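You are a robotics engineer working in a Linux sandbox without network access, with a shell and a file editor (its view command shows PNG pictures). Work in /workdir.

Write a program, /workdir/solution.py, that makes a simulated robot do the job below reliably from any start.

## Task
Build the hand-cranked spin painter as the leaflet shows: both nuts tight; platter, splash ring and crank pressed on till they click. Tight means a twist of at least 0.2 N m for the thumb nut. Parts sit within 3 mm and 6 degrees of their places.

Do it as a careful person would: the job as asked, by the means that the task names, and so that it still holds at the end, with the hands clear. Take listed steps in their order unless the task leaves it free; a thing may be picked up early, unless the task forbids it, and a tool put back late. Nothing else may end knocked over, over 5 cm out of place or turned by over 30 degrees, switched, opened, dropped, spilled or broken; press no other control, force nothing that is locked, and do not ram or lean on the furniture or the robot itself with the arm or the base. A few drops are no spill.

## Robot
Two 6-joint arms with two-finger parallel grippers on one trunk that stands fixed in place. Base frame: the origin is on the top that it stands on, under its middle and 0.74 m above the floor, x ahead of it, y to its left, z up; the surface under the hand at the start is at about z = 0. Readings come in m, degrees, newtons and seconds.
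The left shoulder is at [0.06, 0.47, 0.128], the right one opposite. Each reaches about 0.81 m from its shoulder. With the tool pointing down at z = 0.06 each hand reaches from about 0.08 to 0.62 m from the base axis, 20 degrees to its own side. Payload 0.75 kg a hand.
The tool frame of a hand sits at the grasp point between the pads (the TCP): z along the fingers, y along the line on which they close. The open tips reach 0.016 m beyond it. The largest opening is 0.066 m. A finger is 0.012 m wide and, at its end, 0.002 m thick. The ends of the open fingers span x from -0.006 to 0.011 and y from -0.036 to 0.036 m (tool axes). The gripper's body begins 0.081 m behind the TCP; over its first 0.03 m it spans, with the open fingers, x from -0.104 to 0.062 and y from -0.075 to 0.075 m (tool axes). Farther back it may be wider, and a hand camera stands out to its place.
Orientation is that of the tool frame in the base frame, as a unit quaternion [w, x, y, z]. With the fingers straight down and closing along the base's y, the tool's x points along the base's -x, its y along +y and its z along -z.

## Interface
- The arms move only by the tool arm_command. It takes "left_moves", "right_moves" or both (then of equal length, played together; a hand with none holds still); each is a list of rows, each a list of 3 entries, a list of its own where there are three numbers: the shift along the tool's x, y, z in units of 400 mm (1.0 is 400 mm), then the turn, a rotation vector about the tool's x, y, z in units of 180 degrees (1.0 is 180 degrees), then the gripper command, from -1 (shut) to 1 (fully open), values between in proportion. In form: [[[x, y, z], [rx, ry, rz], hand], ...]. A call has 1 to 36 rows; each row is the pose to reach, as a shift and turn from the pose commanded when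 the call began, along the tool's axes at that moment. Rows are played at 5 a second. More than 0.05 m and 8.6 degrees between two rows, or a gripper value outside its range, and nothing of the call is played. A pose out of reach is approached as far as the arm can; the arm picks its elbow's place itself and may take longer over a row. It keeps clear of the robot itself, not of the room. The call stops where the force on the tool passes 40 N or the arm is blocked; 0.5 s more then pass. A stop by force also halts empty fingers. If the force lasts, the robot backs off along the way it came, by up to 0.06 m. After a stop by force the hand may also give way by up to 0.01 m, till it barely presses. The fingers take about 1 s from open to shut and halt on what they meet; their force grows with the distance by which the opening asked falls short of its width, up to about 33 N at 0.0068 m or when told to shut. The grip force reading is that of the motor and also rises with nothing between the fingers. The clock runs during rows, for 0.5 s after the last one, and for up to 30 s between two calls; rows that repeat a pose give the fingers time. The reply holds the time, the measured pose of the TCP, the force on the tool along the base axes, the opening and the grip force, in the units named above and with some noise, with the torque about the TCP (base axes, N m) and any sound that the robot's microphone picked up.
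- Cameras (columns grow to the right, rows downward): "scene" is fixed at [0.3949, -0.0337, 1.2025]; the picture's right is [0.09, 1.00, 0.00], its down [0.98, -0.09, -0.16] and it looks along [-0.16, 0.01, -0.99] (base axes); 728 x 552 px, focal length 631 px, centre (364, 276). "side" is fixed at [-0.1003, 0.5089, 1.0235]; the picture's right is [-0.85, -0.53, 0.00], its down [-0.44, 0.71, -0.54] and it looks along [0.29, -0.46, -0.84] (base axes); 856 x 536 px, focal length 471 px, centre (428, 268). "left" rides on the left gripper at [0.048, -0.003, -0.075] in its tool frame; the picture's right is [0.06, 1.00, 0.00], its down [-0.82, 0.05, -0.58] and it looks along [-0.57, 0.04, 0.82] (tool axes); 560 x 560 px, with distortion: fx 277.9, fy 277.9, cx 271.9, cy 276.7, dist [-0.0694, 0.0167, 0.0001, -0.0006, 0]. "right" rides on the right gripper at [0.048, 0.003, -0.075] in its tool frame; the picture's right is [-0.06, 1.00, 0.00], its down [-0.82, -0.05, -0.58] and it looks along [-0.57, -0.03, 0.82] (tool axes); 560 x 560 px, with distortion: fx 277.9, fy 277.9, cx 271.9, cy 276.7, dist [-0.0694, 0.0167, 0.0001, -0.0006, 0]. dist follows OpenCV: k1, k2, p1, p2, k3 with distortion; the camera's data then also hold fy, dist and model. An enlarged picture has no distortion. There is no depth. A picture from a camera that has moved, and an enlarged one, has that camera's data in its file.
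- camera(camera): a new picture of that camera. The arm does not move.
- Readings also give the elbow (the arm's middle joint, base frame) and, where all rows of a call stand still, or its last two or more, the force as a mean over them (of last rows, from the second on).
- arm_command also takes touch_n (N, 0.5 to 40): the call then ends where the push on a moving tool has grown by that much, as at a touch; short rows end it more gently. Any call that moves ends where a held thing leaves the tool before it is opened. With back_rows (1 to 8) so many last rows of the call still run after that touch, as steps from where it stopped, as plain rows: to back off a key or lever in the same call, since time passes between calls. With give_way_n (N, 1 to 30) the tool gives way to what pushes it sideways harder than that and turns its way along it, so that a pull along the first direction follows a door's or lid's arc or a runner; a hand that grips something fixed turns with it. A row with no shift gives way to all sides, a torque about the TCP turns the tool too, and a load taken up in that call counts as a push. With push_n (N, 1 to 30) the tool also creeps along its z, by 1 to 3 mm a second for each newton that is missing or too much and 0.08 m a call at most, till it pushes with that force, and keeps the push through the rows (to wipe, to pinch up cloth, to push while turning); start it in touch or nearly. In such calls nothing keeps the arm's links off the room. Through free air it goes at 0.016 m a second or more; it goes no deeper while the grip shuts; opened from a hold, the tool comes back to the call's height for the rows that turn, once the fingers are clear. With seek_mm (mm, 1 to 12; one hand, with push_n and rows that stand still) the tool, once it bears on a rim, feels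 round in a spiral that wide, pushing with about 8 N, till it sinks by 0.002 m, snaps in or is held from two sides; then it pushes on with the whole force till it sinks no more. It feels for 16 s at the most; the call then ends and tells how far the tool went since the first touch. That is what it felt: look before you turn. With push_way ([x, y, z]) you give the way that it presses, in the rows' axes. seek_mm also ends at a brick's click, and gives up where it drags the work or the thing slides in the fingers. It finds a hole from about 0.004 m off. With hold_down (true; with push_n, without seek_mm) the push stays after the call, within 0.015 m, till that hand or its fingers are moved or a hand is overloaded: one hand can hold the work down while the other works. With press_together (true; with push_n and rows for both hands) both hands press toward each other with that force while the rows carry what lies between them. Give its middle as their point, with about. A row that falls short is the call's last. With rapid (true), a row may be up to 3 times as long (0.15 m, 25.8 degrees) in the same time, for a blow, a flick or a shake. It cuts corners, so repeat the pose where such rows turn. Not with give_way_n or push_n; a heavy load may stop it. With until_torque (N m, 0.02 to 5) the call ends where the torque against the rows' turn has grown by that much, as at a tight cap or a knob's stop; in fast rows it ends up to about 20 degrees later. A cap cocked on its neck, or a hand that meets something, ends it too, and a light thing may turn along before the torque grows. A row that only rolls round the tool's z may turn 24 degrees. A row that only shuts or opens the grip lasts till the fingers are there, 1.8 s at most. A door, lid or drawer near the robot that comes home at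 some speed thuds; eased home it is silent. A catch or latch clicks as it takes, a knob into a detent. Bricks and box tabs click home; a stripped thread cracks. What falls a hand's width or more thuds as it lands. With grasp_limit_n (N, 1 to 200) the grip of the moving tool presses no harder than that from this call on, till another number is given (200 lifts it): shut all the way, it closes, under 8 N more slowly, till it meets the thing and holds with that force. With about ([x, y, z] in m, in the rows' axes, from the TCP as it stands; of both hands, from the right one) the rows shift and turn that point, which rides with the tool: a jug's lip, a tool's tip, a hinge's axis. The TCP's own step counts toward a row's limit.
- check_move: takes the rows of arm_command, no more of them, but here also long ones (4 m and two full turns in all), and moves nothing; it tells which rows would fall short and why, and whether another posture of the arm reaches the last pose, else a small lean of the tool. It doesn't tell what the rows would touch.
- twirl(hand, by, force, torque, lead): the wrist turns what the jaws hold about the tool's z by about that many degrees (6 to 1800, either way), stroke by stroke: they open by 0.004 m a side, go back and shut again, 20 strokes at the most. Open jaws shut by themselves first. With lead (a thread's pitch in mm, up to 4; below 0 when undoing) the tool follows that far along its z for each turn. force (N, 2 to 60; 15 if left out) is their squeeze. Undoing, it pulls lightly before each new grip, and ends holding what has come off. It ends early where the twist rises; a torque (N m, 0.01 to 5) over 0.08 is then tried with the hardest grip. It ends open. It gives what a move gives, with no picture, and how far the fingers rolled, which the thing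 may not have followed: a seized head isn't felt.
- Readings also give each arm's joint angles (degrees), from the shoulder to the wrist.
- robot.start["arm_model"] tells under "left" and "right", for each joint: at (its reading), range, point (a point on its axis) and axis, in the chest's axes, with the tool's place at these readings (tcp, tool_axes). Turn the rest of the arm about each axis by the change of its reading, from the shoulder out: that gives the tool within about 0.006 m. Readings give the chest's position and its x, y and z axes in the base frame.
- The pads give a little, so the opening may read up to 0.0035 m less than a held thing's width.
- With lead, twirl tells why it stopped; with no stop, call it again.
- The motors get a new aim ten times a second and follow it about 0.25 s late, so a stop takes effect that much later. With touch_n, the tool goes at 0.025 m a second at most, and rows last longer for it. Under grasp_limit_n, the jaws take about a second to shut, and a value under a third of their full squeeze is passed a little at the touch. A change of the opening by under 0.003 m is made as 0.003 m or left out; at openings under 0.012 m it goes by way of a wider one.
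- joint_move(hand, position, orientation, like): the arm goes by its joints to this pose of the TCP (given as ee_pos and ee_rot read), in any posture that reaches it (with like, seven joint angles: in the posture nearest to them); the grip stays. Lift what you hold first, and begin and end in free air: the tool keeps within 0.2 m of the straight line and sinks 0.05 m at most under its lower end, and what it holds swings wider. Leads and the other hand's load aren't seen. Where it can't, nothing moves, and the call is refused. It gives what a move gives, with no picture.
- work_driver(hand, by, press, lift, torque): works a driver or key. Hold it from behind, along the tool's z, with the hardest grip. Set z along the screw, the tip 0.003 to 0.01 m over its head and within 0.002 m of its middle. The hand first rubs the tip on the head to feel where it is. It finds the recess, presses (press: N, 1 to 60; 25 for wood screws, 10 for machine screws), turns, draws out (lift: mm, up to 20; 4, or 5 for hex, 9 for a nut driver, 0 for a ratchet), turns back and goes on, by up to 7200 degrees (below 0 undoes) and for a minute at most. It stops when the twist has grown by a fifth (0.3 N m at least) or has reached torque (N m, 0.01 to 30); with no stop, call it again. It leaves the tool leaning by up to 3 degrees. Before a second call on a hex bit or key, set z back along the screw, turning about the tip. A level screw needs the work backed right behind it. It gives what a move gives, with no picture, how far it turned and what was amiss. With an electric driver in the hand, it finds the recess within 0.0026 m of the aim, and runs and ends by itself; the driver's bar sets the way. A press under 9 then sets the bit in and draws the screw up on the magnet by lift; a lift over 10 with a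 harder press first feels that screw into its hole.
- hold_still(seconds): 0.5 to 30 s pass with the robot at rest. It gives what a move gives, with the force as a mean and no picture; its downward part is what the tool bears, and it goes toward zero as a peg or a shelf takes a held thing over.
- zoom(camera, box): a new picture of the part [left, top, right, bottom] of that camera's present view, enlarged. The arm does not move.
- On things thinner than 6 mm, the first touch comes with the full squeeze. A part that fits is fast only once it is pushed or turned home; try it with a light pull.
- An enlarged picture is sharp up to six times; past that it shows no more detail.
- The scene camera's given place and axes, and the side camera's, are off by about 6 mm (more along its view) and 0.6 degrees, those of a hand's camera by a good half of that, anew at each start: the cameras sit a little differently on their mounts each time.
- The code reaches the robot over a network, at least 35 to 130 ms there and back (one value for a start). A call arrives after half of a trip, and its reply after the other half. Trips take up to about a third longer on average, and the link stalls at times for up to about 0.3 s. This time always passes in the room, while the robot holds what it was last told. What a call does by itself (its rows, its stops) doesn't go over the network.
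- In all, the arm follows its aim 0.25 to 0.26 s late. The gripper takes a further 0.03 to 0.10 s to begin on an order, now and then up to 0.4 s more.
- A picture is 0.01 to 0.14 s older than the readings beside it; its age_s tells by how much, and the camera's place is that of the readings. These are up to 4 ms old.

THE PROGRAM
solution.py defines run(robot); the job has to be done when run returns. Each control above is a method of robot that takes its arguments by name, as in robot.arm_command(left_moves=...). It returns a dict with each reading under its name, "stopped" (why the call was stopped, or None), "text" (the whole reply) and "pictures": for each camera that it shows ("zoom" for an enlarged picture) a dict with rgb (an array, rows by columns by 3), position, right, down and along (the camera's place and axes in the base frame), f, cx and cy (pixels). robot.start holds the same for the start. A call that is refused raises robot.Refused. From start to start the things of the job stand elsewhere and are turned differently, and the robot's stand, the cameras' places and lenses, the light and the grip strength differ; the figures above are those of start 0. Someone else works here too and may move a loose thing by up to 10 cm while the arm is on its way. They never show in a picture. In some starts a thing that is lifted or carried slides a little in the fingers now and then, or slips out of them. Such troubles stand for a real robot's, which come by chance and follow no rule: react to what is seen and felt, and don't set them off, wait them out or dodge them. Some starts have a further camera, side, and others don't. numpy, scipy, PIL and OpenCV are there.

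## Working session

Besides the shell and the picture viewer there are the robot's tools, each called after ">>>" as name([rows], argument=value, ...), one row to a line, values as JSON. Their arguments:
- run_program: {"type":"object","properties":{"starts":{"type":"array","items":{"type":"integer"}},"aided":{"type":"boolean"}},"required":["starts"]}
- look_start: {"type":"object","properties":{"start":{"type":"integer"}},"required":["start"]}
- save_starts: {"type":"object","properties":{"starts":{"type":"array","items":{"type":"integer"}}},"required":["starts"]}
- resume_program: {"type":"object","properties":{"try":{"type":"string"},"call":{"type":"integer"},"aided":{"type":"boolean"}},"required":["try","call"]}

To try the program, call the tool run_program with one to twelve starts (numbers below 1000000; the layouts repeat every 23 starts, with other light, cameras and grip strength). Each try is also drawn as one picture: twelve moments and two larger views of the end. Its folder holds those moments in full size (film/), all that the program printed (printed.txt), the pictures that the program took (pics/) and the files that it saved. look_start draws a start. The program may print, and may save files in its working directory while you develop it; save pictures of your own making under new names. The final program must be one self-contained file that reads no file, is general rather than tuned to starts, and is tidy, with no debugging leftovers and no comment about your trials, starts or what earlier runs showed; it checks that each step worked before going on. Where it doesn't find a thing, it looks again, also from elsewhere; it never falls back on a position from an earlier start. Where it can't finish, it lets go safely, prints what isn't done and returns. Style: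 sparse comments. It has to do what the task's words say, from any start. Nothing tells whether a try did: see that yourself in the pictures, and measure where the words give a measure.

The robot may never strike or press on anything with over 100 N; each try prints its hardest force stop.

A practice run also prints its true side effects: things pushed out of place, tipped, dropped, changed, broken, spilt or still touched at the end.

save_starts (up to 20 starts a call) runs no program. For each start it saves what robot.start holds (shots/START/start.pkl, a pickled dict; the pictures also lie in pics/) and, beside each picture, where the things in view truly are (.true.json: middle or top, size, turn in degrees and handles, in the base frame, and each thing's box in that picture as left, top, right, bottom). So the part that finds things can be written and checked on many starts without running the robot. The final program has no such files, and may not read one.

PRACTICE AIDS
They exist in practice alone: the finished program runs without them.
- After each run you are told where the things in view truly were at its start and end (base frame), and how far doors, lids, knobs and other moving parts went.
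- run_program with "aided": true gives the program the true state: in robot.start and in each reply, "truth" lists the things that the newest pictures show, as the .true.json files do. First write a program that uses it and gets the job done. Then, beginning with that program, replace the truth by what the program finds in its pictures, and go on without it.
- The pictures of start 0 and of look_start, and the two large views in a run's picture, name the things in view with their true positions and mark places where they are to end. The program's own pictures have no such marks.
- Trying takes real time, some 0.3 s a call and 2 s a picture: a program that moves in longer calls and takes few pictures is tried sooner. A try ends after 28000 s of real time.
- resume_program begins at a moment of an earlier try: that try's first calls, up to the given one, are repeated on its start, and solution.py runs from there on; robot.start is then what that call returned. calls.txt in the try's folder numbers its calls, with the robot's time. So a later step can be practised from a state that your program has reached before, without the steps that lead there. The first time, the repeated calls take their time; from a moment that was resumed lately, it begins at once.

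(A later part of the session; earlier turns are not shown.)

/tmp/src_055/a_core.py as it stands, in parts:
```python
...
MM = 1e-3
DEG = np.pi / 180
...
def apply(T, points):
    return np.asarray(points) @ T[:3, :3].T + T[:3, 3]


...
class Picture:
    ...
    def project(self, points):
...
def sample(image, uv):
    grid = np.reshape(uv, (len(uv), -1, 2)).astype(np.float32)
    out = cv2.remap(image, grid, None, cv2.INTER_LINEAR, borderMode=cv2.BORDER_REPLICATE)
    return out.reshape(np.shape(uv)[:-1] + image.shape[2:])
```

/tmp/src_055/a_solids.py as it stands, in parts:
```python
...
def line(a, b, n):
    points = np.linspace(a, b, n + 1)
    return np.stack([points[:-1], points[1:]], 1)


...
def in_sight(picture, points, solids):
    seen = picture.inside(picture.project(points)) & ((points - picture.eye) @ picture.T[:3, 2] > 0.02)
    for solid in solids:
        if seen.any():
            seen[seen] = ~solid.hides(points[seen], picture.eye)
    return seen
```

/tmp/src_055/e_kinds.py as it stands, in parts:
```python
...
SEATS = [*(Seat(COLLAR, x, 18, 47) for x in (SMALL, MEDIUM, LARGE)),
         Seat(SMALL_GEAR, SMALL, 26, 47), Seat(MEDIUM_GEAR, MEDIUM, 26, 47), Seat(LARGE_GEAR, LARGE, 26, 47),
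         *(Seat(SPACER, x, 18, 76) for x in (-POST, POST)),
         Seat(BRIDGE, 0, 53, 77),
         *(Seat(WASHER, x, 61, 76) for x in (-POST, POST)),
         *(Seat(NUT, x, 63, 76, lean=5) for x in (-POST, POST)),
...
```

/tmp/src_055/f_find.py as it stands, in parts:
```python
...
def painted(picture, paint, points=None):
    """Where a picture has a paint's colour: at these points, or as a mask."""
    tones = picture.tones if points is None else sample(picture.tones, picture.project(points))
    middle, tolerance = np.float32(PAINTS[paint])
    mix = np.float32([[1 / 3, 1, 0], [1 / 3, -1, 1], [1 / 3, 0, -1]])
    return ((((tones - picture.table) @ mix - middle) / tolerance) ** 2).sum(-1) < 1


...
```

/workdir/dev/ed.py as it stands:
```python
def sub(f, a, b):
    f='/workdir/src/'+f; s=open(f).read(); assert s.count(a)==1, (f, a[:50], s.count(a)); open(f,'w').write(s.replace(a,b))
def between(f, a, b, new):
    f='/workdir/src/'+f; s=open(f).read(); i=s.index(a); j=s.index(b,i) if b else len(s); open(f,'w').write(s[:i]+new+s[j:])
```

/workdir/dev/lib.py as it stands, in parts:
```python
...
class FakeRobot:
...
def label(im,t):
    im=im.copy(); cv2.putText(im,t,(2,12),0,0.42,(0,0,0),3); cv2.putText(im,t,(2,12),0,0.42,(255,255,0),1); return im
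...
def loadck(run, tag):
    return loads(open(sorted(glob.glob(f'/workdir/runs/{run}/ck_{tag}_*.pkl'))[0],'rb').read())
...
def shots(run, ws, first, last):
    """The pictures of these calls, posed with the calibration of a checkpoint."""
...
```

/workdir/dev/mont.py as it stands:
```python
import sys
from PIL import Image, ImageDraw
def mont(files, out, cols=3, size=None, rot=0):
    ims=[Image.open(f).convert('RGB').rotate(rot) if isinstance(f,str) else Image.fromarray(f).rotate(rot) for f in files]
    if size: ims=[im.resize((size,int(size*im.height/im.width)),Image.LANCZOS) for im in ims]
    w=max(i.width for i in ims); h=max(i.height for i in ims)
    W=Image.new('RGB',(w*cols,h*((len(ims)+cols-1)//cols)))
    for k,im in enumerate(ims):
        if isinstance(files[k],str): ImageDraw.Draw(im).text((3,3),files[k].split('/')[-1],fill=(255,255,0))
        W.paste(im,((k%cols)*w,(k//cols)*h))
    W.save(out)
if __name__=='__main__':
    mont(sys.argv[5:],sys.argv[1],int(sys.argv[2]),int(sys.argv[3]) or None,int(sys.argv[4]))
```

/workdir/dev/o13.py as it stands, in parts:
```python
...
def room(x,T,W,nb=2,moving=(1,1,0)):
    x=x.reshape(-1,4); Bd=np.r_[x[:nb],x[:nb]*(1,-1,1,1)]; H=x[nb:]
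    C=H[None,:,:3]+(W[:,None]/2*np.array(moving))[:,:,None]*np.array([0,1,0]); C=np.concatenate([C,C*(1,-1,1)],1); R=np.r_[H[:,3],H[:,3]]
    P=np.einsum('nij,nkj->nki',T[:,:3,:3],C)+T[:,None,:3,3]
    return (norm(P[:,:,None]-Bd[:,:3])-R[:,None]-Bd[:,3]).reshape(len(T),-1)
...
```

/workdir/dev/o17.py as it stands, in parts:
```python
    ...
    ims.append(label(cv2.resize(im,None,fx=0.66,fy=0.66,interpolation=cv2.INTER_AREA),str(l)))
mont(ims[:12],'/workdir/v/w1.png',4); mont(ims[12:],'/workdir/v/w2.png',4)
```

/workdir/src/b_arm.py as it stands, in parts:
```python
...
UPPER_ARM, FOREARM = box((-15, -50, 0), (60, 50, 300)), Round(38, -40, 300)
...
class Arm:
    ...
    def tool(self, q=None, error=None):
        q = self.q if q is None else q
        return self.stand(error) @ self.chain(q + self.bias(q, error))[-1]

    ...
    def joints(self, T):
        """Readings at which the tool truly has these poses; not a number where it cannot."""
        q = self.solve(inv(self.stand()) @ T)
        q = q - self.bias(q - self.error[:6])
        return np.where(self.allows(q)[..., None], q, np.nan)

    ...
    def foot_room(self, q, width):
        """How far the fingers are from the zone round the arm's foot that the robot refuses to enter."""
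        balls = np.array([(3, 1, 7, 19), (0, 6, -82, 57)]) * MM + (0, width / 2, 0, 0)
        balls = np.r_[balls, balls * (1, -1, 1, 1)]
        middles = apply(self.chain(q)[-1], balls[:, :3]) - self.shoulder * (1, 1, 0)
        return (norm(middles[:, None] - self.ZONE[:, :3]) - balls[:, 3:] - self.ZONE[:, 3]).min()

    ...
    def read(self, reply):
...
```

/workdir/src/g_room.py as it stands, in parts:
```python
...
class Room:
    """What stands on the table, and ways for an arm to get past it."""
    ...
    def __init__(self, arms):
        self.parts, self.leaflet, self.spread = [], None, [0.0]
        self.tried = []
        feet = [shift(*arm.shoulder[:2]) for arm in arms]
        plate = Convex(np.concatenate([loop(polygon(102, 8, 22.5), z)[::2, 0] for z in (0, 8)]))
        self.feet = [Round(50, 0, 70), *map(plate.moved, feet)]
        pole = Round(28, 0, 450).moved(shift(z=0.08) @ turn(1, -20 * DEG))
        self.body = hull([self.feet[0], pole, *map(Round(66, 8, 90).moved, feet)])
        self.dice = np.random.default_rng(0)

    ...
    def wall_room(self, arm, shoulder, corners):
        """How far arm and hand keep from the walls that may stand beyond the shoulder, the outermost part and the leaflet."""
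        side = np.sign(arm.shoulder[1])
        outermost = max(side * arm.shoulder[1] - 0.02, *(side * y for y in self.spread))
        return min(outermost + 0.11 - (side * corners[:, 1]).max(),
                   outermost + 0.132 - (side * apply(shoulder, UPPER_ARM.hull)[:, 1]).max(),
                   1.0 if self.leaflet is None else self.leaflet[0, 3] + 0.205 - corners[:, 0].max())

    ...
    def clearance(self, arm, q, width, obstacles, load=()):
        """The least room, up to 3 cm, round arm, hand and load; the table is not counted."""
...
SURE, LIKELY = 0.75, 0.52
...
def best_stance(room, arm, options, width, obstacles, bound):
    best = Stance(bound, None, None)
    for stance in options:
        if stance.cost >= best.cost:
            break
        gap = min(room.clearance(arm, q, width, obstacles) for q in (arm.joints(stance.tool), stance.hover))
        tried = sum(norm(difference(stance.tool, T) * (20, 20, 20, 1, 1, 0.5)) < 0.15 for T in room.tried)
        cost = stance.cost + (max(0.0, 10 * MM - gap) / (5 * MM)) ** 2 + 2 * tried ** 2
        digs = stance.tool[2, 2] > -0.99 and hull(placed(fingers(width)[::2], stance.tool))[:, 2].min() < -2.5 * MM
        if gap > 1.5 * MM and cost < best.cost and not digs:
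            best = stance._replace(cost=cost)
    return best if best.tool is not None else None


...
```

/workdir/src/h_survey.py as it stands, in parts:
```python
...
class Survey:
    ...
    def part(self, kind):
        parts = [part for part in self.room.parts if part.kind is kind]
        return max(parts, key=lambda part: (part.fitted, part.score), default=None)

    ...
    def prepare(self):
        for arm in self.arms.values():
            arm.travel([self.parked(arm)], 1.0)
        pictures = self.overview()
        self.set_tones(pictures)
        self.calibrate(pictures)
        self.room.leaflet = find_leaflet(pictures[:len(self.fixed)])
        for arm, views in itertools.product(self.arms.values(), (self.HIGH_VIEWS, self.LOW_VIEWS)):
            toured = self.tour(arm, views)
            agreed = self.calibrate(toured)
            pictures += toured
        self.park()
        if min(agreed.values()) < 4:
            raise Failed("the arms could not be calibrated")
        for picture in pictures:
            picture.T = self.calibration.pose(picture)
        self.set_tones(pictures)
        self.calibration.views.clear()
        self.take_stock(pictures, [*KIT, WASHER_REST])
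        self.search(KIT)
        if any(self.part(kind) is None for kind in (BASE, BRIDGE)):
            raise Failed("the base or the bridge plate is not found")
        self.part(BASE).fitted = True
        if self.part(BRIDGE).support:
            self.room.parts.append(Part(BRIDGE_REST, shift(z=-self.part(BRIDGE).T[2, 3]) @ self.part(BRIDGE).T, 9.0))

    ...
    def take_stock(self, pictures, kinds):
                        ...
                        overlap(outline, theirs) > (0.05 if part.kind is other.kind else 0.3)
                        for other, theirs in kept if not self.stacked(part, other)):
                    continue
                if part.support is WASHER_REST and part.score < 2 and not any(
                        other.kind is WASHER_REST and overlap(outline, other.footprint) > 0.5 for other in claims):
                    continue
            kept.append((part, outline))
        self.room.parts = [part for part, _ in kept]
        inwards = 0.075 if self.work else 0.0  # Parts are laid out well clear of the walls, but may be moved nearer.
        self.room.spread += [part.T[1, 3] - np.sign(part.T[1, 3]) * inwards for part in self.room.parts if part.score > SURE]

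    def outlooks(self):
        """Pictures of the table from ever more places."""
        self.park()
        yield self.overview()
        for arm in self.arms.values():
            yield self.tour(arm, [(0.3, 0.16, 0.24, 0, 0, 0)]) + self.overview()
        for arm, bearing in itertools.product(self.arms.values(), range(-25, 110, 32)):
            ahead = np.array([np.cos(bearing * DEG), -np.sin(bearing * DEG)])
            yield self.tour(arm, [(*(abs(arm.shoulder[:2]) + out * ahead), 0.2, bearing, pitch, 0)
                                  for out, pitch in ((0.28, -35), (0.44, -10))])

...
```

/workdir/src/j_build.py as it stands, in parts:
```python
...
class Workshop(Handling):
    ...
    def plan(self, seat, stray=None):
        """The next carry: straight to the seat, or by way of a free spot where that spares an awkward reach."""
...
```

```bash
cd /workdir; sed -n 80,253p src/f_find.py; cat dev/main.py; cat dev/final.py dev/mkfinal.py
```

```text
            continue
        span = kind.period if abs(rest[2, 2]) > 0.97 else 2 * np.pi
        trials = []
        for yaw in np.arange(0, span, 7.5 * DEG) if span > np.pi / 4 else [0.0]:
            T = shift(*spot) @ turn(2, yaw) @ shift(*-points.mean(0)[:2])
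            shape = cv2.convexHull(picture.project(apply(T, points)).astype(np.float32))
            own, off = cv2.contourArea(shape), middle - centroid(shape)
            if not 0.15 < area / (own + 1) < 4:
                break
            both = cv2.intersectConvexConvex(shape + np.float32(off), blob)[0]
            T[:2, 3] += (spot - picture.ground(middle - off, height)[0])[:2]
            trials.append((both / (own + area - both), T @ rest))
        found += [trial for k, trial in enumerate(trials)
                  if trial[0] >= max(0.45, trials[k - 1][0], trials[(k + 1) % len(trials)][0])]
    found.sort(key=lambda trial: -trial[0])
    return [T for share, T in found[:count] if share > found[0][0] - 0.15]


def upright(T):
    return T[2, 2] > 0.97


def judge(kind, T, picture, reach, others=(), depth=0.0, tilt=0.0):
    """Fits a resting part near a pose. Returns the pose and how well its edges and its colour agree, from 0 to 1."""
    if kind.perched(T):
        depth, tilt = max(depth, 4 * MM * (norm(T[:3, 3] - picture.eye) < 0.3)), tilt or 10 * DEG
    level = abs(T[2, 2]) > 0.7
    swing = kind.period / 2 if level and kind.period < 2 else (10 if kind.radius > 0.1 else 16) * DEG
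    tilts = np.minimum(tilt, 20 * MM / np.ptp(kind.hull, axis=0)[1::-1])
    T, edges = match(kind.solids, T, picture, [reach, reach, depth, *tilts, swing], T if level and tilt else None, others)
    if len(others):
        shown, whole = (len(outline(placed(kind.solids, T), picture, covers)[0]) for covers in (others, ()))
        edges *= min(1.0, 2.5 * shown / (whole + 1))
    return T, edges, colour_share(kind, T, picture, others)


class Relief:
    """The upper faces of some parts, storey by storey, for working out how a dropped part would lie on them."""

    FLOORS = np.array([0, 18, 40, 61, 90]) * MM
    CEILINGS = np.array([15, 34, 57, 88, 140]) * MM
    CELL = 2.5 * MM

    def __init__(self, parts):
        self.parts = parts

    def maps(self):
        maps = np.zeros((len(self.FLOORS), 500, 700))
        for part in self.parts:
            points = apply(part.T, part.kind.surface)
            points = points[np.all([solid.distance(points + 2 * MM * UP) > 0.2 * MM for solid in part.solids], 0)]
            for heights, ceiling in zip(maps, self.CEILINGS):
                np.maximum.at(heights, self.cells(points), points[:, 2] * (points[:, 2] < ceiling))
        return maps

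    def allows(self, kind, T):
        """Whether a part can lie at this pose: neither in the air nor inside something."""
        if not kind.perched(T):
            return True
        points = apply(T, kind.surface[::3])
        gaps = [solid.distance(points).min() for part in self.parts for solid in part.solids]
        return abs(min([points[:, 2].min(), *gaps])) < 5 * MM

    def mimics(self, kind, T, eye):
        """Whether a perched part would, from the eye, just cover a known one of its colour and about its size."""
        ray = unit(apply(T, kind.middle) - eye)
        return kind.perched(T) and any(
            norm(np.cross(apply(part.T, part.kind.middle) - eye, ray)) < kind.radius for part in self.parts
            if part.kind.paints == kind.paints and 0.5 < part.kind.radius / kind.radius < 2
            and (part.fitted or part.kind is not kind))

    def cells(self, points):
        return tuple(((points[:, :2] - WORK_AREA[0] + 0.1) / self.CELL).astype(int).clip(0, (499, 699)).T)

    def perches(self, kind, poses, eye):
        """Poses on top of other things in which a part is seen from the eye about where it is at one of these."""
        found = []
        for T, (floor, heights) in itertools.product(poses, zip(self.FLOORS, self.maps)):
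            U, ray, rise = T, apply(T, kind.middle) - eye, floor - apply(T, kind.hull)[:, 2].min()
            for _ in range(5):
                U = shift(*ray * rise / ray[2]) @ U
                middle = apply(U, kind.middle)
                points = apply(U, kind.middle + (kind.surface - kind.middle) * (0.94, 0.94, 1))
                needs = np.c_[(points - middle)[:, :2], heights[self.cells(points)] - points[:, 2]]
                planes = ConvexHull(needs, qhull_options="QJ").equations
                planes = planes[planes[:, 2] >= min(0.2, planes[:, 2].max())]
                plane = planes[(planes[:, 3] / planes[:, 2]).argmax()]
                U, rise = nudge(shift(*middle), [0, 0, 0, *0.8 * np.cross(UP, plane[:3])]) @ U, -plane[3] / plane[2]
            if kind.perched(U) and norm(rotvec(U @ inv(T))) < 50 * DEG and not any(alike(kind, U, V) for V in found):
                found.append(U)
        return found


def sightings(picture, kinds, upset, screens, relief, hints):
    """Parts that a picture shows: by their patches of colour, and by their edges alone near some hinted poses."""
    found = {paint: blobs(picture, paint) for paint in {paint for kind in kinds for paint in kind.paints}}
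    for kind in kinds:
        starts = [(T, 16 * MM) for T in hints.get(kind, ())]
        for blob in itertools.chain(*map(found.get, kind.paints)):
            poses = guesses(kind, kind.rests + kind.falls * (kind in upset), blob, picture)
            poses += relief.perches(kind, poses, picture.eye) if kind in upset else []
            starts += [(T, 4 * MM + 0.12 * kind.radius) for T in poses]
        for guess, reach in starts:
            whole = in_sight(picture, apply(guess, kind.coloured_hull), [*screens, *picture.blinds]).mean()
            sharp = 2 * kind.radius * picture.f / norm(guess[:3, 3] - picture.eye)
            if whole > 0.7 and sharp > 13:
                T, edges, colour = judge(kind, guess, picture, reach, screens if whole < 1 else ())
                score = edges * min(1.0, colour / 0.7)
                if score > 0.3 and relief.allows(kind, T) and not relief.mimics(kind, T, picture.eye):
                    yield kind, T, score * min(1.0, sharp / 30)


def tumbled(kind, T, picture):
    """Poses, of any tilt and height, that fit a patch of colour about where a picture shows a part at T."""
    spot = tuple(picture.project(apply(T, kind.middle)))
    near = [blob for paint in kind.paints for blob in blobs(picture, paint) if cv2.pointPolygonTest(blob, spot, True) > -15]
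    spins = (0, 90, 180, 270) if kind.period > np.pi else (0,)
    steepest = 45 if kind is BRIDGE else 90 if kind in TWO_FACED else 180
    rests = [shift(z=floor * MM) @ kind.toppled(tilt, spin)
             for tilt in range(0, steepest + 1, 15) for spin in spins for floor in range(0, 70, 9)]
    return [U for blob in sorted(near, key=cv2.contourArea)[-3:] for U in guesses(kind, rests, blob, picture, 12)]


def rummage(kind, poses, picture, others, dice):
    """Fits a part that may lie anyhow: round after round, the best fits so far are jolted and fitted again."""
    fits = []
    for _ in range(8):
        fits += [judge(kind, T, picture, 3 * MM, others, 4 * MM, 5 * DEG) for T in poses]
        fits.sort(key=lambda fit: -fit[1] * (fit[2] > 0.2))
        if fits[0][1] > 0.65:
            break
        poses = [nudge(T @ shift(*kind.middle), jolt * (MM, MM, 2 * MM, 5 * DEG, 5 * DEG, 12 * DEG)) @ T
                 for T, _, _ in fits[:5] for jolt in dice.normal(size=(3, 6))]
    return fits[0]


def lookalikes(kind, T, picture):
    """All resting poses in which a part covers the same spot of a picture as it does at T."""
    middle = kind.hull.mean(0)
    uv = picture.project(apply(T, middle))
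    for rest in kind.rests + kind.falls:
        for yaw in np.arange(0, kind.period or 1 if abs(rest[2, 2]) > 0.97 else 2 * np.pi, 24 * DEG):
            turned = apply(turn(2, yaw) @ rest, middle)
            yield flat(*picture.ground(uv, turned[2])[0] - turned, yaw) @ rest


def alike(kind, a, b):
    turned = wrap(yaw_of(a) - yaw_of(b), kind.period) if kind.period > np.pi / 4 else 0
    return norm(a[:3, 3] - b[:3, 3]) < 7 * MM and a[:3, 2] @ b[:3, 2] > 0.97 and abs(turned) < 20 * DEG


def ranked(seen):
    """The sightings, best first, each scored together with those that agree with it."""
    scored = []
    for kind, T, score in seen:
        support = sorted((s for other, U, s in seen if other is kind and alike(kind, T, U)), reverse=True)
        scored.append((kind, T, score + 0.25 * sum(support[1:4])))
    return sorted(scored, key=lambda sighting: -sighting[2])


def find_leaflet(pictures):
    """The foot of the leaflet: the pose at which the pictures show the sheet's outline, with paper inside it."""
    sheet = apply(turn(1, 30 * DEG), np.mgrid[0:1, -0.2:0.201:0.02, 0.01:0.3:0.02].reshape(3, -1).T)

    def merit(T, picture):
        points = apply(T, sheet)
        seen = in_sight(picture, points, picture.blinds)
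        paper = (painted(picture, "white", points) * 1.0 - painted(picture, "table", points)) @ seen / len(sheet)
        return refine(LEAFLET, T, [picture], T, np.array([0.01, 0.01, 0, 0, 0, DEG]))[1] * seen.mean() + 0.4 * paper

    starts = np.mgrid[0.4:0.66:0.05, -0.3:0.25:0.06, 0:1].reshape(3, -1).T
    fits = [match(LEAFLET, shift(*start), pictures[0], [0.035, 0.04, 0, 0, 0, 4 * DEG])[0] for start in starts]
    return max(fits, key=lambda T: sum(merit(T, picture) for picture in pictures))

def run(robot):
    robot = Recorder(robot); t = time.time(); k = -1
    try:
        if STATE:
            ws = loads(base64.b64decode(STATE)); robot.n = CALL
        else:
            ws = Workshop(robot); ws.prepare()
            for p in ws.room.parts: dbg(p.kind.name, pose(p.T), round(p.score, 2))
        for k in range(FIRST, LAST):
            checkpoint(ws, k); dbg('==== seat', k, SEATS[k].kind.name, 'real', round(time.time() - t), 'clock', robot.t)
            try: ws.persist(SEATS[k])
            except Failed:
                print('GAVE UP', k); dbg('GAVE UP'); ws.free_hand()
                if k < 9: raise
        checkpoint(ws, LAST); ws.withdraw(); ws.overview(); print('done', robot.t, round(time.time() - t))
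    except Exception:
        dbg(traceback.format_exc()); print(k, traceback.format_exc()[-80:]); checkpoint(ws, 'x')
    finally:
        robot.save()


def run(robot):
    workshop, todo = Workshop(robot), list(SEATS)
    try:
        workshop.prepare()
        while todo:
            workshop.persist(todo[0])
            todo.pop(0)
    except (*TROUBLES, robot.Refused) as trouble:
        print(f"Stopped, as {trouble}. Not fitted: {', '.join(seat.kind.name for seat in todo)}.")
    workshop.withdraw()
import glob, re, ast
s=''.join(open(f).read() for f in sorted(glob.glob('/workdir/src/*.py')))+open('/workdir/dev/final.py').read()
s=''.join(l for l in s.splitlines(True) if not l.lstrip().startswith('dbg('))
assert 'dbg' not in s
ast.parse(s); open('/workdir/solution.py','w').write(s); print(len(s.splitlines()), max(map(len,s.splitlines())))
```

```bash
cd /workdir/dev; export PYTHONPATH=.:$PYTHONPATH; cat > o18.py <<'EOF'
from lib import *
runs={}
for d in sorted(glob.glob('/workdir/runs/0[45]*_start*')):
    s=int(d.split('start')[1])
    if glob.glob(d+'/ck_0_*.pkl') and os.path.exists(d+'/pics/000_scene.png'): runs.setdefault(s%23,[]).append(d)
ims=[]
def table_edge(pictures):
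    grid=np.moveaxis(np.mgrid[-0.04:0.7:0.01,-0.5:-0.9:-0.004,0:1][...,0],0,-1)
    wood=np.zeros(grid.shape[1]); seen=np.zeros(grid.shape[1])
    for p in pictures:
        pts=grid.reshape(-1,3); vis=in_sight(p,pts,p.blinds).reshape(grid.shape[:2])
        w=painted(p,'table',pts).reshape(grid.shape[:2])
        wood+=(w&vis).sum(0); seen+=vis.sum(0)
    k=np.cumsum(wood-0.4*seen).argmax()
    return grid[0,k,1], seen[k:k+5].mean(), (wood/np.maximum(seen,1))[max(0,k-6):k+8]
for l in sorted(runs):
  for d in runs[l][-2:]:
    run=d.split('/')[-1]
    try: ws=loadck(run,0)
    except Exception as e: continue
    pics=[p for p in shots(run,ws,1,30) if p.source in ws.fixed][:len(ws.fixed)]
    sp=np.array(ws.room.spread); out=max(0.45,-sp.min())
    e,n,sh=table_edge(pics)
    print(l,run,len(pics),'outermost %.3f edge %.3f diff %.3f seen %d'%(out,e,-e-out,n),np.round(sh,1))
EOF
python o18.py
```

```text
0 050_start69 2 outermost 0.450 edge -0.580 diff 0.130 seen 106 [0.7 0.7 0.8 0.8 0.8 0.8 0.7 0.3 0.  0.  0.  0.  0.  0. ]
0 052_start92 2 outermost 0.450 edge -0.580 diff 0.130 seen 96 [0.8 0.8 0.8 0.8 0.8 0.8 0.4 0.  0.  0.  0.  0.  0.  0. ]
1 050_start70 2 outermost 0.477 edge -0.584 diff 0.107 seen 104 [0.7 0.7 0.7 0.7 0.7 0.7 0.5 0.  0.  0.  0.  0.  0.  0. ]
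1 052_start93 1 outermost 0.476 edge -0.584 diff 0.108 seen 27 [1.  1.  1.  1.  1.  0.9 0.7 0.  0.  0.  0.  0.  0.  0. ]
2 051_start71 1 outermost 0.450 edge -0.580 diff 0.130 seen 42 [0.9 0.9 0.9 0.9 0.9 1.  1.  0.3 0.  0.  0.  0.  0.  0. ]
2 053_start94 1 outermost 0.450 edge -0.556 diff 0.106 seen 0 [0.9 0.9 0.9 1.  1.  1.  1.  0.  0.  0.  0.  0.  0.  0. ]
3 051_start72 2 outermost 0.450 edge -0.580 diff 0.130 seen 106 [0.8 0.8 0.8 0.8 0.8 0.8 0.7 0.  0.  0.  0.  0.  0.  0. ]
3 053_start95 1 outermost 0.450 edge -0.584 diff 0.134 seen 30 [0.9 0.9 0.9 1.  1.  1.  0.8 0.  0.  0.  0.  0.  0.  0. ]
4 052_start73 2 outermost 0.479 edge -0.584 diff 0.105 seen 101 [0.8 0.8 0.8 0.8 0.8 0.8 0.6 0.  0.  0.  0.  0.  0.  0. ]
4 053_start96 2 outermost 0.475 edge -0.580 diff 0.105 seen 99 [0.8 0.8 0.8 0.9 0.9 0.9 0.9 0.3 0.  0.  0.  0.  0.  0. ]
5 051_start74 1 outermost 0.519 edge -0.684 diff 0.165 seen 68 [1.  0.9 0.9 0.9 0.9 0.9 0.8 0.  0.  0.  0.  0.  0.  0. ]
5 053_start97 1 outermost 0.518 edge -0.684 diff 0.166 seen 30 [1.  0.9 0.9 0.9 0.9 1.  0.7 0.  0.  0.  0.  0.  0.  0. ]
6 052_start75 1 outermost 0.464 edge -0.580 diff 0.116 seen 27 [0.9 0.9 0.9 0.9 0.9 0.9 1.  0.2 0.  0.  0.  0.  0.  0. ]
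6 053_start98 2 outermost 0.464 edge -0.580 diff 0.116 seen 106 [0.8 0.8 0.8 0.8 0.8 0.8 0.8 0.1 0.  0.  0.  0.  0.  0. ]
7 051_start76 1 outermost 0.571 edge -0.780 diff 0.209 seen 57 [1.  1.  1.  1.  1.  1.  1.  0.1 0.  0.  0.  0.  0.  0. ]
7 053_start99 2 outermost 0.615 edge -0.784 diff 0.169 seen 90 [0.9 1.  1.  1.  1.  0.9 0.7 0.  0.  0.  0.  0.  0.  0. ]
8 050_start54 2 outermost 0.450 edge -0.580 diff 0.130 seen 94 [0.9 0.9 0.9 0.9 0.9 0.9 0.8 0.3 0.  0.  0.  0.  0.  0. ]
8 052_start77 2 outermost 0.450 edge -0.576 diff 0.126 seen 102 [0.8 0.8 0.8 0.8 0.8 0.8 0.8 0.4 0.1 0.  0.  0.  0.  0. ]
9 049_start32 1 outermost 0.546 edge -0.652 diff 0.106 seen 0 [1. 1. 1. 1. 1. 1. 1. 0. 0. 0. 0. 0. 0. 0.]
9 051_start78 1 outermost 0.548 edge -0.644 diff 0.096 seen 0 [1. 1. 1. 1. 1. 1. 1. 0. 0. 0. 0. 0. 0. 0.]
10 049_start33 2 outermost 0.450 edge -0.580 diff 0.130 seen 89 [0.6 0.6 0.6 0.6 0.6 0.6 0.5 0.  0.  0.  0.  0.  0.  0. ]
10 051_start79 2 outermost 0.450 edge -0.576 diff 0.126 seen 110 [0.6 0.6 0.6 0.6 0.7 0.6 0.6 0.4 0.2 0.  0.  0.  0.  0. ]
11 050_start57 2 outermost 0.479 edge -0.584 diff 0.105 seen 64 [0.8 0.8 0.9 0.8 0.8 0.8 0.8 0.  0.  0.  0.  0.  0.  0. ]
11 052_start80 1 outermost 0.480 edge -0.588 diff 0.108 seen 27 [1. 1. 1. 1. 1. 1. 1. 0. 0. 0. 0. 0. 0. 0.]
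12 054_start12 2 outermost 0.639 edge -0.784 diff 0.145 seen 97 [0.9 0.9 0.9 0.9 0.9 1.  0.6 0.  0.  0.  0.  0.  0.  0. ]
13 054_start13 2 outermost 0.450 edge -0.576 diff 0.126 seen 83 [0.9 0.9 0.9 0.9 0.9 0.9 0.9 0.4 0.  0.  0.  0.  0.  0. ]
14 054_start14 2 outermost 0.621 edge -0.784 diff 0.163 seen 46 [0.9 0.9 0.9 0.9 0.9 1.  0.9 0.  0.  0.  0.  0.  0.  0. ]
15 054_start15 2 outermost 0.509 edge -0.684 diff 0.175 seen 125 [0.9 0.9 0.9 0.8 0.9 0.9 0.6 0.  0.  0.  0.  0.  0.  0. ]
16 054_start16 2 outermost 0.686 edge -0.884 diff 0.198 seen 100 [1.  1.  0.9 0.9 0.9 0.9 0.8 0.  0.  0. ]
16 055_start39 2 outermost 0.683 edge -0.880 diff 0.197 seen 121 [0.9 0.9 0.9 0.9 0.9 0.9 0.9 0.  0.  0.  0. ]
17 054_start17 2 outermost 0.500 edge -0.684 diff 0.184 seen 137 [0.8 0.8 0.8 0.8 0.8 0.8 0.5 0.  0.  0.  0.  0.  0.  0. ]
18 055_start18 2 outermost 0.704 edge -0.780 diff 0.076 seen 75 [0.9 1.  1.  1.  1.  1.  1.  0.3 0.  0.  0.  0.  0.  0. ]
19 055_start19 2 outermost 0.603 edge -0.732 diff 0.129 seen 105 [1.  1.  1.  1.  1.  1.  1.  0.3 0.  0.  0.  0.  0.  0. ]
20 055_start20 2 outermost 0.489 edge -0.580 diff 0.091 seen 100 [0.8 0.8 0.8 0.8 0.8 0.7 0.7 0.4 0.  0.  0.  0.  0.  0. ]
21 055_start21 2 outermost 0.451 edge -0.584 diff 0.133 seen 99 [0.8 0.8 0.9 0.9 0.9 0.9 0.7 0.1 0.  0.  0.  0.  0.  0. ]
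22 055_start22 2 outermost 0.475 edge -0.684 diff 0.209 seen 118 [1.  1.  0.9 1.  0.9 1.  0.8 0.  0.  0.  0.  0.  0.  0. ]
```

```bash
cd /workdir/dev; export PYTHONPATH=.:$PYTHONPATH; cat > o19.py <<'EOF'
from lib import *
ims=[]
for run in ('052_start92','053_start95','055_start21','052_start93'):
    ws=loadck(run,0); p=[p for p in shots(run,ws,1,30) if p.source=='scene'][0]
    print(run,p.eye)
    # unwrap about the x axis through the eye: columns = y on the plane z=-0.74
    for z in (-0.74,):
        g=np.moveaxis(np.mgrid[-0.7:-0.2:0.002,-0.45:-0.75:-0.0007,0:1][...,0],0,-1)+(0,0,z)
        im=sample(p.rgb,p.project(g)).copy()
        for y in (-0.55,-0.582,-0.6,-0.62):
            c=int((-0.45-y)/0.0007); cv2.line(im,(c,0),(c,25),(255,0,0),1); cv2.putText(im,'%d'%(-y*1000),(c-12,38),0,0.35,(0,0,255))
        ims.append(label(im,run))
mont(ims,'/workdir/v/w1.png',2)
EOF
python o19.py
```

```text
052_start92 [ 0.58 -0.15  1.51]
053_start95 [ 0.38 -0.03  1.16]
055_start21 [ 0.38 -0.01  1.2 ]
052_start93 [0.05 0.1  1.18]
```

View /workdir/v/w1.png

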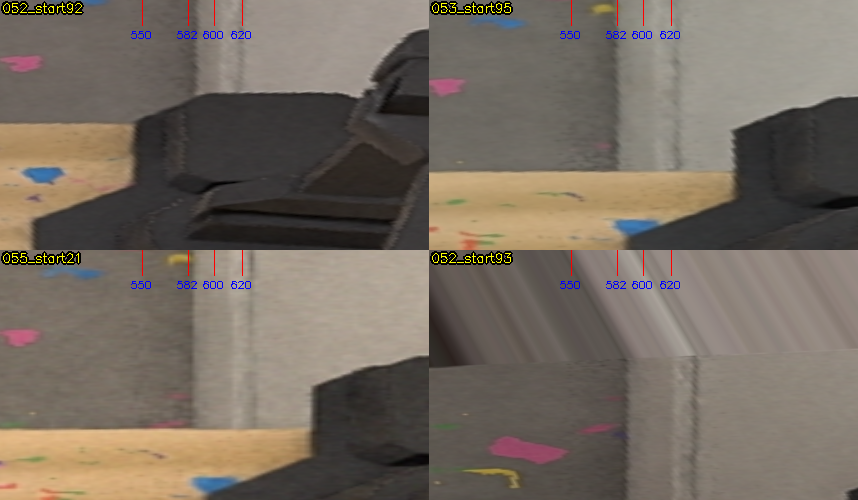

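```bash
cd /workdir/dev; export PYTHONPATH=.:$PYTHONPATH; cat ed.py; cat > /tmp/p.py <<'EOF'
from ed import *
sub('f_find.py','''def find_leaflet(pictures):''','''def table_end(pictures, shoulder):
    """How far the table is seen to reach beyond a shoulder; a wall may stand there."""
    reaches = np.arange(abs(shoulder[1]) + 0.11, 0.9, 0.004)
    spots = np.array([(x, np.sign(shoulder[1]) * y, 0) for y in reaches for x in np.arange(0, 0.6, 0.01)])
    votes = sum((painted(picture, "table", spots) - 0.4) * in_sight(picture, spots, picture.blinds) for picture in pictures)
    return reaches[votes.reshape(len(reaches), -1).sum(1).cumsum().argmax()]


def find_leaflet(pictures):''')
EOF
python /tmp/p.py; cat > o18.py <<'EOF'
from lib import *
from multiprocessing import Pool
def one(d):
    run=d.split('/')[-1]; s=int(d.split('start')[1])
    try: ws=loadck(run,0); n=int(glob.glob(d+'/ck_0_*.pkl')[0].split('_')[-1][:-4]); pics=shots(run,ws,1,min(n,75))
    except Exception as e: return (s%23,run,'err')
    fixed=[p for p in pics if p.source in ws.fixed]
    return (s%23,run,len(ws.fixed),*['%s %.3f %.3f'%(k,table_end(fixed,a.shoulder),table_end(pics,a.shoulder)) for k,a in ws.arms.items()])
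ds=[d for d in sorted(glob.glob('/workdir/runs/0[45]*_start*')) if glob.glob(d+'/ck_0_*.pkl') and os.path.exists(d+'/pics/000_scene.png') and int(d.split('/')[-1][:3])>=49]
with Pool(4) as p:
    for r in sorted(p.map(one,ds)): print(*r)
EOF
nproc; time python o18.py
```

```text
def sub(f, a, b):
    f='/workdir/src/'+f; s=open(f).read(); assert s.count(a)==1, (f, a[:50], s.count(a)); open(f,'w').write(s.replace(a,b))
def between(f, a, b, new):
    f='/workdir/src/'+f; s=open(f).read(); i=s.index(a); j=s.index(b,i) if b else len(s); open(f,'w').write(s[:i]+new+s[j:])
2
0 049_start46 2 left 0.728 0.724 right 0.580 0.580
0 050_start69 2 left 0.656 0.732 right 0.584 0.584
0 052_start92 2 left 0.900 0.768 right 0.580 0.580
1 049_start47 1 left 0.620 0.732 right 0.580 0.580
1 050_start70 2 left 0.640 0.648 right 0.584 0.584
1 052_start93 1 left 0.756 0.760 right 0.584 0.580
2 051_start71 1 left 0.592 0.600 right 0.580 0.580
2 053_start94 1 left 0.900 0.708 right 0.580 0.580
3 049_start49 2 left 0.760 0.760 right 0.580 0.580
3 051_start72 2 left 0.764 0.580 right 0.580 0.580
3 053_start95 1 left 0.624 0.624 right 0.584 0.580
4 050_start50 2 left 0.708 0.636 right 0.584 0.584
4 052_start73 2 left 0.704 0.628 right 0.584 0.584
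4 053_start96 2 left 0.808 0.724 right 0.580 0.580
5 051_start74 1 left 0.624 0.628 right 0.684 0.684
5 053_start97 1 left 0.636 0.620 right 0.684 0.680
6 050_start52 2 left 0.768 0.724 right 0.580 0.580
6 052_start75 1 left 0.720 0.764 right 0.580 0.580
6 053_start98 2 left 0.720 0.672 right 0.580 0.580
7 051_start76 1 left 0.824 0.592 right 0.780 0.780
7 053_start99 2 left 0.592 0.592 right 0.784 0.784
8 050_start54 2 left 0.832 0.732 right 0.580 0.580
8 052_start77 2 left 0.752 0.764 right 0.580 0.580
9 049_start32 1 left 0.580 0.652 right 0.652 0.676
9 051_start78 1 left 0.580 0.580 right 0.644 0.680
10 049_start33 2 left 0.760 0.784 right 0.580 0.580
10 051_start79 2 left 0.596 0.768 right 0.580 0.580
11 049_start34 1 left 0.844 0.780 right 0.584 0.584
11 050_start57 2 left 0.884 0.676 right 0.584 0.584
11 052_start80 1 left 0.896 0.776 right 0.588 0.588
12 054_start12 2 left 0.804 0.588 right 0.784 0.784
13 054_start13 2 left 0.792 0.580 right 0.580 0.580
14 054_start14 2 left 0.672 0.588 right 0.784 0.784
15 054_start15 2 left 0.840 0.632 right 0.684 0.680
16 054_start16 2 left 0.900 0.900 right 0.884 0.884
16 055_start39 2 left 0.580 0.580 right 0.880 0.880
17 054_start17 2 left 0.636 0.640 right 0.684 0.684
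18 055_start18 2 left 0.612 0.580 right 0.780 0.780
19 055_start19 2 left 0.900 0.636 right 0.732 0.732
20 055_start20 2 left 0.684 0.680 right 0.580 0.580
21 055_start21 2 left 0.704 0.628 right 0.584 0.584
22 055_start22 2 left 0.776 0.628 right 0.684 0.684
real	0m26.920s
user	0m45.789s
sys	0m4.470s
```

```bash
cd /workdir/dev; export PYTHONPATH=.:$PYTHONPATH; sed -i 's/(painted(picture, "table", spots) - 0.4)/(painted(picture, "table", spots) - 0.15)/' ../src/f_find.py; python o18.py | awk '{printf "%s:%s L %s %s R %s %s | ", $1,$3,$5,$6,$8,$9; if (NR%3==0) print ""}'
```

```text
0:2 L 0.900 0.796 R 0.580 0.580 | 0:2 L 0.656 0.776 R 0.584 0.584 | 0:2 L 0.900 0.888 R 0.580 0.580 | 
1:1 L 0.620 0.900 R 0.580 0.580 | 1:2 L 0.640 0.792 R 0.584 0.584 | 1:1 L 0.756 0.900 R 0.584 0.584 | 
2:1 L 0.732 0.784 R 0.584 0.584 | 2:1 L 0.900 0.784 R 0.580 0.584 | 3:2 L 0.760 0.900 R 0.580 0.580 | 
3:2 L 0.788 0.780 R 0.580 0.580 | 3:1 L 0.676 0.772 R 0.584 0.584 | 4:2 L 0.708 0.768 R 0.584 0.584 | 
4:2 L 0.712 0.764 R 0.584 0.584 | 4:2 L 0.820 0.792 R 0.584 0.580 | 5:1 L 0.624 0.900 R 0.684 0.684 | 
5:1 L 0.640 0.900 R 0.684 0.684 | 6:2 L 0.768 0.764 R 0.584 0.584 | 6:1 L 0.720 0.876 R 0.580 0.580 | 
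6:2 L 0.720 0.780 R 0.580 0.580 | 7:1 L 0.864 0.900 R 0.780 0.784 | 7:2 L 0.784 0.900 R 0.784 0.784 | 
8:2 L 0.832 0.856 R 0.584 0.584 | 8:2 L 0.768 0.900 R 0.580 0.580 | 9:1 L 0.580 0.900 R 0.652 0.680 | 
9:1 L 0.580 0.680 R 0.644 0.684 | 10:2 L 0.764 0.872 R 0.580 0.580 | 10:2 L 0.596 0.800 R 0.580 0.580 | 
11:1 L 0.848 0.868 R 0.584 0.584 | 11:2 L 0.900 0.900 R 0.584 0.584 | 11:1 L 0.896 0.888 R 0.588 0.588 | 
12:2 L 0.804 0.900 R 0.784 0.784 | 13:2 L 0.900 0.792 R 0.580 0.580 | 14:2 L 0.692 0.900 R 0.784 0.784 | 
15:2 L 0.840 0.836 R 0.684 0.684 | 16:2 L 0.900 0.900 R 0.884 0.884 | 16:2 L 0.580 0.900 R 0.880 0.880 | 
17:2 L 0.636 0.900 R 0.684 0.684 | 18:2 L 0.612 0.900 R 0.784 0.784 | 19:2 L 0.900 0.900 R 0.736 0.736 | 
20:2 L 0.684 0.768 R 0.584 0.584 | 21:2 L 0.704 0.780 R 0.584 0.584 | 22:2 L 0.776 0.820 R 0.684 0.684 | 
```

```bash
cd /workdir/dev; export PYTHONPATH=.:$PYTHONPATH; cat > /tmp/p.py <<'EOF'
from ed import *
sub('g_room.py','''        self.tried = []
''','''        self.tried, self.ends = [], {arm.side: abs(arm.shoulder[1]) + 0.11 for arm in arms}
''')
between('g_room.py','''        """How far arm and hand keep from the walls''','''                   1.0 if self.leaflet is None''','''        """How far arm and hand keep from what may stand beyond the table's end, the outermost part and the leaflet."""
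        side = np.sign(arm.shoulder[1])
        wall = min(self.ends[arm.side], 0.13 + max(side * y for y in [arm.shoulder[1], *self.spread]))
        return min(wall - 8 * MM - (side * corners[:, 1]).max(),
                   wall + 3 * MM - (side * apply(shoulder, UPPER_ARM.hull)[:, 1]).max(),
''')
sub('g_room.py','self.parts, self.leaflet, self.spread = [], None, [0.0]','self.parts, self.leaflet, self.spread = [], None, []')
between('h_survey.py','''        inwards = 0.075''','''
    def outlooks''','''        self.room.spread += [part.T[1, 3] for part in self.room.parts if part.score > SURE]
''')
sub('h_survey.py','''        self.calibration.views.clear()
''','''        self.calibration.views.clear()
        self.room.ends = {side: table_end(pictures, arm.shoulder) for side, arm in self.arms.items()}
''')
sub('g_room.py','''        gap = min(room.clearance(arm, q, width, obstacles) for q in (arm.joints(stance.tool), stance.hover))
''','''        postures = arm.joints(stance.tool), stance.hover
        gap = min(room.clearance(arm, q, width, obstacles) for q in postures)
        cramp = max(0.0, *(7 * MM - arm.foot_room(q, width) for q in postures))
''')
sub('g_room.py','''(5 * MM)) ** 2 + 2 * tried ** 2''','''(5 * MM)) ** 2 + (cramp / (2 * MM)) ** 2 + 2 * tried ** 2''')
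EOF
python /tmp/p.py; bash sm.sh 055_start20 612 634 . 260; grep -n "^ *62[0-9]" ../runs/055_start20/calls.txt | cut -c1-200
```

```text
 612 feel bridge plate (0.07 -0.01 0.00 | 0.02 0.47 0.03) 0.82 width 0.0475
 612 peck [ 0.25 -0.75] (-1.37 0.27 20.03 | 1.06 0.10 0.28) -0.9 [ 1.2 -1.8 -0.3]
 614 feel bridge plate (-0.05 -0.01 -0.09 | -0.07 -0.23 0.10) 0.70 width 0.0475
 614 peckW [-3.18  3.69] (-3.19 3.67 11.08 | 0.90 0.10 -0.30) -10.3 [-0.2 -0.2 -4.1]
 615    lower
 616    lower
 617    lower
 618 feel bridge plate (0.16 -0.00 -0.01 | 0.11 1.79 0.01) 0.69 width 0.0475
 618 sunk 1.5 (-3.17 3.29 4.12 | 1.36 -0.54 -0.27) 6.8 [ 1.4 -0.5 10.1]
 619 wiggled 0.8 (-3.83 4.83 -0.33 | 0.47 -0.35 -0.24) [ 1.6 -2.9  0.9]
 620 feel bridge plate (-0.06 -0.01 -0.05 | 0.19 -0.64 0.24) 0.67 width 0.0475
 620 sunk 1.5 (-3.84 4.78 -0.26 | -0.16 -0.21 -0.53) -1.2 [ 1.6 -2.9  0.9]
 624 check bridge plate (-0.22 0.26 -0.06 | -0.05 0.13 -0.08) 0.82 0.93 excess 0.1
 624 ==== seat 9 washer real 1208 clock 712.9
 624 plan washer [500.6 -92.9 13.0 | 0.0 tilt 0.0] direct right 13.2 5.4 7.7
 626 TROUBLE the arm did not get where it was sent 
 631 find_work (0.54 -0.70 0.00 | 0.00 0.00 -0.14) 0.71 0.71
620:620 709.0 s zoom
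621:621 711.1 s arm_command
622:622 712.9 s arm_command
623:623 713.0 s camera
624:624 713.4 s zoom
625:625 717.1 s arm_command
626:626 723.2 s arm_command
627:627 724.1 s joint_move
628:628 725.5 s arm_command
629:629 726.5 s arm_command
```

```bash
cd /workdir/dev; export PYTHONPATH=.:$PYTHONPATH; cat > o20.py <<'EOF'
from lib import *
run='055_start20'; ws=loadck(run,9); a=ws.arms['right']
log=FakeRobot('/workdir/runs/'+run).log
for i in (625,626,627,628,629):
    name,kw,r=log[i-1]; print(i,name,{k:(len(v) if isinstance(v,list) else v) for k,v in kw.items()}, r['text'][:420].replace('\n',' | '))
    a.read(r); print('    ',(a.q/DEG).round(1),a.tool()[:3,3]/MM,a.force)
ws=loadck(run,9); r=Room(ws.arms.values()); ws.room.ends=r.ends; ws.room.tried=[]; ws.search=lambda *a:None
p=ws.plan(SEATS[9]); a=p.arm; print((p.place.hover/DEG).round(1),a.tool(p.place.hover)[:3,3]/MM)
EOF
python o20.py; sed -n '/^ *631 find_work/,/^ *690/p' ../runs/055_start20/dbg.txt | grep -v "^ *[0-9]* *\(approach\|lower\)" | cut -c1-200 | head -30
```

```text
625 arm_command {'left_moves': 14} time: 717.1 | left_ee_pos: [0.3582, 0.4145, 0.2395] | left_ee_rot: [-0.02, 0.023, 0.999, -0.017] | left_force: [4.5, -0.8, 2.3] | left_ft_torque: [-0.06, -0.08, -0.04] | left_grip_width: 0.0656 | left_grasp_force: 0.2 | left_joint angles: [9.1, -9.3, 0.0, 98.2, 2.2, 93.1, 6.5] | left_elbow: [0.07, 0.468, 0.4339] | right_ee_pos: [0.3587, -0.416, 0.2313] | right_ee_rot: [-0.001, 0.024, 0.999, -0.025] | right_force: [0.3, -0.5, -0.3] | right_f
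     [ 12.1 -10.1 100.7  -2.8  90.2  14.8] [ 358.27 -416.3   232.2 ] [ 0.3 -0.5 -0.3]
626 arm_command {'right_moves': 24} time: 723.2 | left_ee_pos: [0.3573, 0.4152, 0.239] | left_ee_rot: [-0.021, 0.022, 0.999, -0.014] | left_force: [3.0, 0.4, 1.3] | left_ft_torque: [-0.06, -0.01, -0.05] | left_grip_width: 0.0656 | left_grasp_force: 0.1 | left_joint angles: [9.1, -9.4, 0.0, 98.4, 2.0, 93.1, 6.6] | left_elbow: [0.07, 0.468, 0.4339] | right_ee_pos: [0.2915, 0.1592, 0.0802] | right_ee_rot: [0.197, -0.549, 0.801, 0.14] | right_force: [-2.3, -4.5, 0.0] | right_ft_t
     [69.8 53.7 36.4  0.  62.   0.9] [294.9  157.09  84.64] [-2.3 -4.5  0. ]
627 joint_move {'hand': 'right', 'position': 3, 'orientation': 4} time: 724.1 | left_ee_pos: [0.3572, 0.4152, 0.239] | left_ee_rot: [-0.021, 0.022, 0.999, -0.014] | left_force: [3.5, -1.1, 0.6] | left_ft_torque: [-0.03, -0.04, -0.04] | left_grip_width: 0.0656 | left_grasp_force: 0.0 | left_joint angles: [9.1, -9.4, 0.0, 98.5, 2.0, 93.1, 6.6] | left_elbow: [0.07, 0.468, 0.4339] | right_ee_pos: [0.2921, 0.1579, 0.0766] | right_ee_rot: [0.194, -0.55, 0.801, 0.135] | right_force: [-0.2, -3.2, -2.0] | right_ft
     [69.8 54.1 36.3 -0.2 62.4  0.9] [295.45 155.8   81.02] [-0.2 -3.2 -2. ]
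628 arm_command {'right_moves': 4} time: 725.5 | left_ee_pos: [0.3571, 0.4153, 0.239] | left_ee_rot: [-0.021, 0.022, 0.999, -0.014] | left_force: [3.0, -0.1, 1.6] | left_ft_torque: [-0.01, -0.06, -0.05] | left_grip_width: 0.0656 | left_grasp_force: 0.1 | left_joint angles: [9.1, -9.4, 0.0, 98.5, 2.0, 93.2, 6.6] | left_elbow: [0.07, 0.468, 0.4339] | right_ee_pos: [0.2913, 0.1579, 0.0784] | right_ee_rot: [0.192, -0.549, 0.802, 0.137] | right_force: [0.2, 1.4, -0.3] | right_ft_
     [69.8 54.  36.   0.1 62.7  0.9] [294.66 155.83  82.84] [ 0.2  1.4 -0.3]
629 arm_command {'right_moves': 2} time: 726.5 | left_ee_pos: [0.357, 0.4153, 0.239] | left_ee_rot: [-0.021, 0.022, 0.999, -0.014] | left_force: [2.6, -0.8, 0.7] | left_ft_torque: [-0.01, 0.01, -0.02] | left_grip_width: 0.0656 | left_grasp_force: 0.0 | left_joint angles: [9.1, -9.4, 0.0, 98.5, 2.0, 93.2, 6.6] | left_elbow: [0.07, 0.468, 0.4339] | right_ee_pos: [0.292, 0.1598, 0.1049] | right_ee_rot: [0.197, -0.548, 0.8, 0.141] | right_force: [-5.2, -11.8, -1.4] | right_ft_to
     [69.8 54.3 30.6  0.1 67.   0.8] [295.43 157.49 109.33] [ -5.2 -11.8  -1.4]
 631 find_work (0.54 -0.70 0.00 | 0.00 0.00 -0.14) 0.71 0.71
 646 plan washer [500.5 -145.0 13.0 | 0.0 tilt 0.0] direct right 15.1 5.2 9.8 [ 48.  40.  74. -34.  63. -85.] [  73.   52.   42.  -11.   57. -158.]
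 648       fit 233 track pic 226 (1.00 1.48 0.00 | 0.00 0.00 0.31) 0.60
 649       fit 234 sight pic 227 (0.62 -0.45 0.00 | 0.00 0.00 -0.00) 0.78
 649 sight (0.62 -0.45 0.00 | 0.00 0.00 -0.00) 0.78
 651       fit 235 recognise pic 228 (0.59 -0.10 0.00 | 0.00 0.00 0.00) 0.64
 651       fit 236 <genexpr> pic 228 (0.60 -0.11 0.00 | 0.00 0.00 0.00) 0.65
 651       fit 237 <genexpr> pic 228 (0.57 -0.09 0.00 | 0.00 0.00 -0.00) 0.64
 651       fit 238 <genexpr> pic 228 (0.59 -0.09 0.00 | 0.00 0.00 0.00) 0.65
 651       fit 239 <genexpr> pic 228 (0.00 0.00 0.00 | 0.00 0.00 0.00) 0.00
 651       fit 240 <genexpr> pic 228 (0.00 0.00 0.00 | 0.00 0.00 -0.00) 0.00
 651       fit 241 <genexpr> pic 228 (0.00 0.00 0.00 | 0.00 0.00 0.00) 0.00
 651       fit 242 recognise pic 228 (-0.06 -0.02 1.20 | -0.98 1.93 0.00) 0.87
 651 inspect washer [501.0 -145.1 14.2 | -0.0 tilt 2.2] 0.87 1.00 
 660 grasp width 0.0213 0.024 33.1
 662       fit 243 feel pic 229 (0.70 0.42 -0.71 | 0.86 0.77 0.14) 0.78
 662 feel washer (0.02 -0.75 0.78 | 0.41 -1.08 -0.00) 0.78 width 0.0213
 662    carry (-205.25 309.40 58.60 | 3.07 -1.95 86.31)
 664       fit 244 feel pic 230 (-0.06 0.02 -0.12 | -0.98 -1.94 -1.30) 0.66
 664 feel washer (-0.07 -0.06 0.09 | -2.52 0.25 0.01) 0.66 width 0.0213
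 664    carry (3.77 -1.58 -2.61 | 1.14 1.89 -0.02)
 666       fit 245 feel pic 231 (0.03 -0.01 -0.26 | 0.48 0.10 0.20) 0.59
 666       fit 246 feel pic 231 (0.02 -0.01 -0.29 | 1.74 0.66 0.90) 0.61
 666 feel washer (-0.12 0.04 0.23 | 0.41 0.33 -0.00) 0.59 width 0.0213
 666    carry (-2.65 0.37 -2.58 | -0.42 0.08 0.17)
 667       fit 247 track pic 232 (-1.04 -0.28 0.00 | 0.00 0.00 -0.21) 0.56
 677       fit 248 feel pic 233 (0.02 -0.04 0.11 | -0.55 1.47 0.59) 0.74
 677 feel washer (0.04 0.04 -0.10 | 1.06 -1.30 -0.00) 0.74 width 0.0213
 677 peck [0. 0.] (-0.63 -0.11 10.57 | 0.45 1.59 0.33) -4.1 [ 2.9 12.1  1.1]
 680       fit 249 feel pic 234 (0.01 -0.01 0.01 | -0.22 0.49 0.18) 0.63Traceback (most recent call last):
  File "/workdir/dev/o20.py", line 8, in <module>
    p=ws.plan(SEATS[9]); a=p.arm; print((p.place.hover/DEG).round(1),a.tool(p.place.hover)[:3,3]/MM)
  File "/workdir/src/j_build.py", line 337, in plan
    plans = [plan for part in loose if (plan := plan_carry(room, arms, part, part.T, goals, seat))]
                                                ~~~~~~~~~~^^^^^^^^^^^^^^^^^^^^^^^^^^^^^^^^^^^^^^^
  File "/workdir/src/g_room.py", line 199, in plan_carry
    kind, obstacles, choices, best = part.kind, room.obstacles(part), [], None
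                                                ~~~~~~~~~~~~~~^^^^^^
  File "/workdir/src/g_room.py", line 67, in obstacles
    groups = [(self.body, 5 * MM), (hull(self.feet), 0)]
                                    ~~~~^^^^^^^^^^^
  File "/workdir/src/a_solids.py", line 159, in hull
    return np.concatenate([apply(solid.at, solid.hull) for solid in solids])
                                 ^^^^^^^^
AttributeError: 'list' object has no attribute 'at'
```

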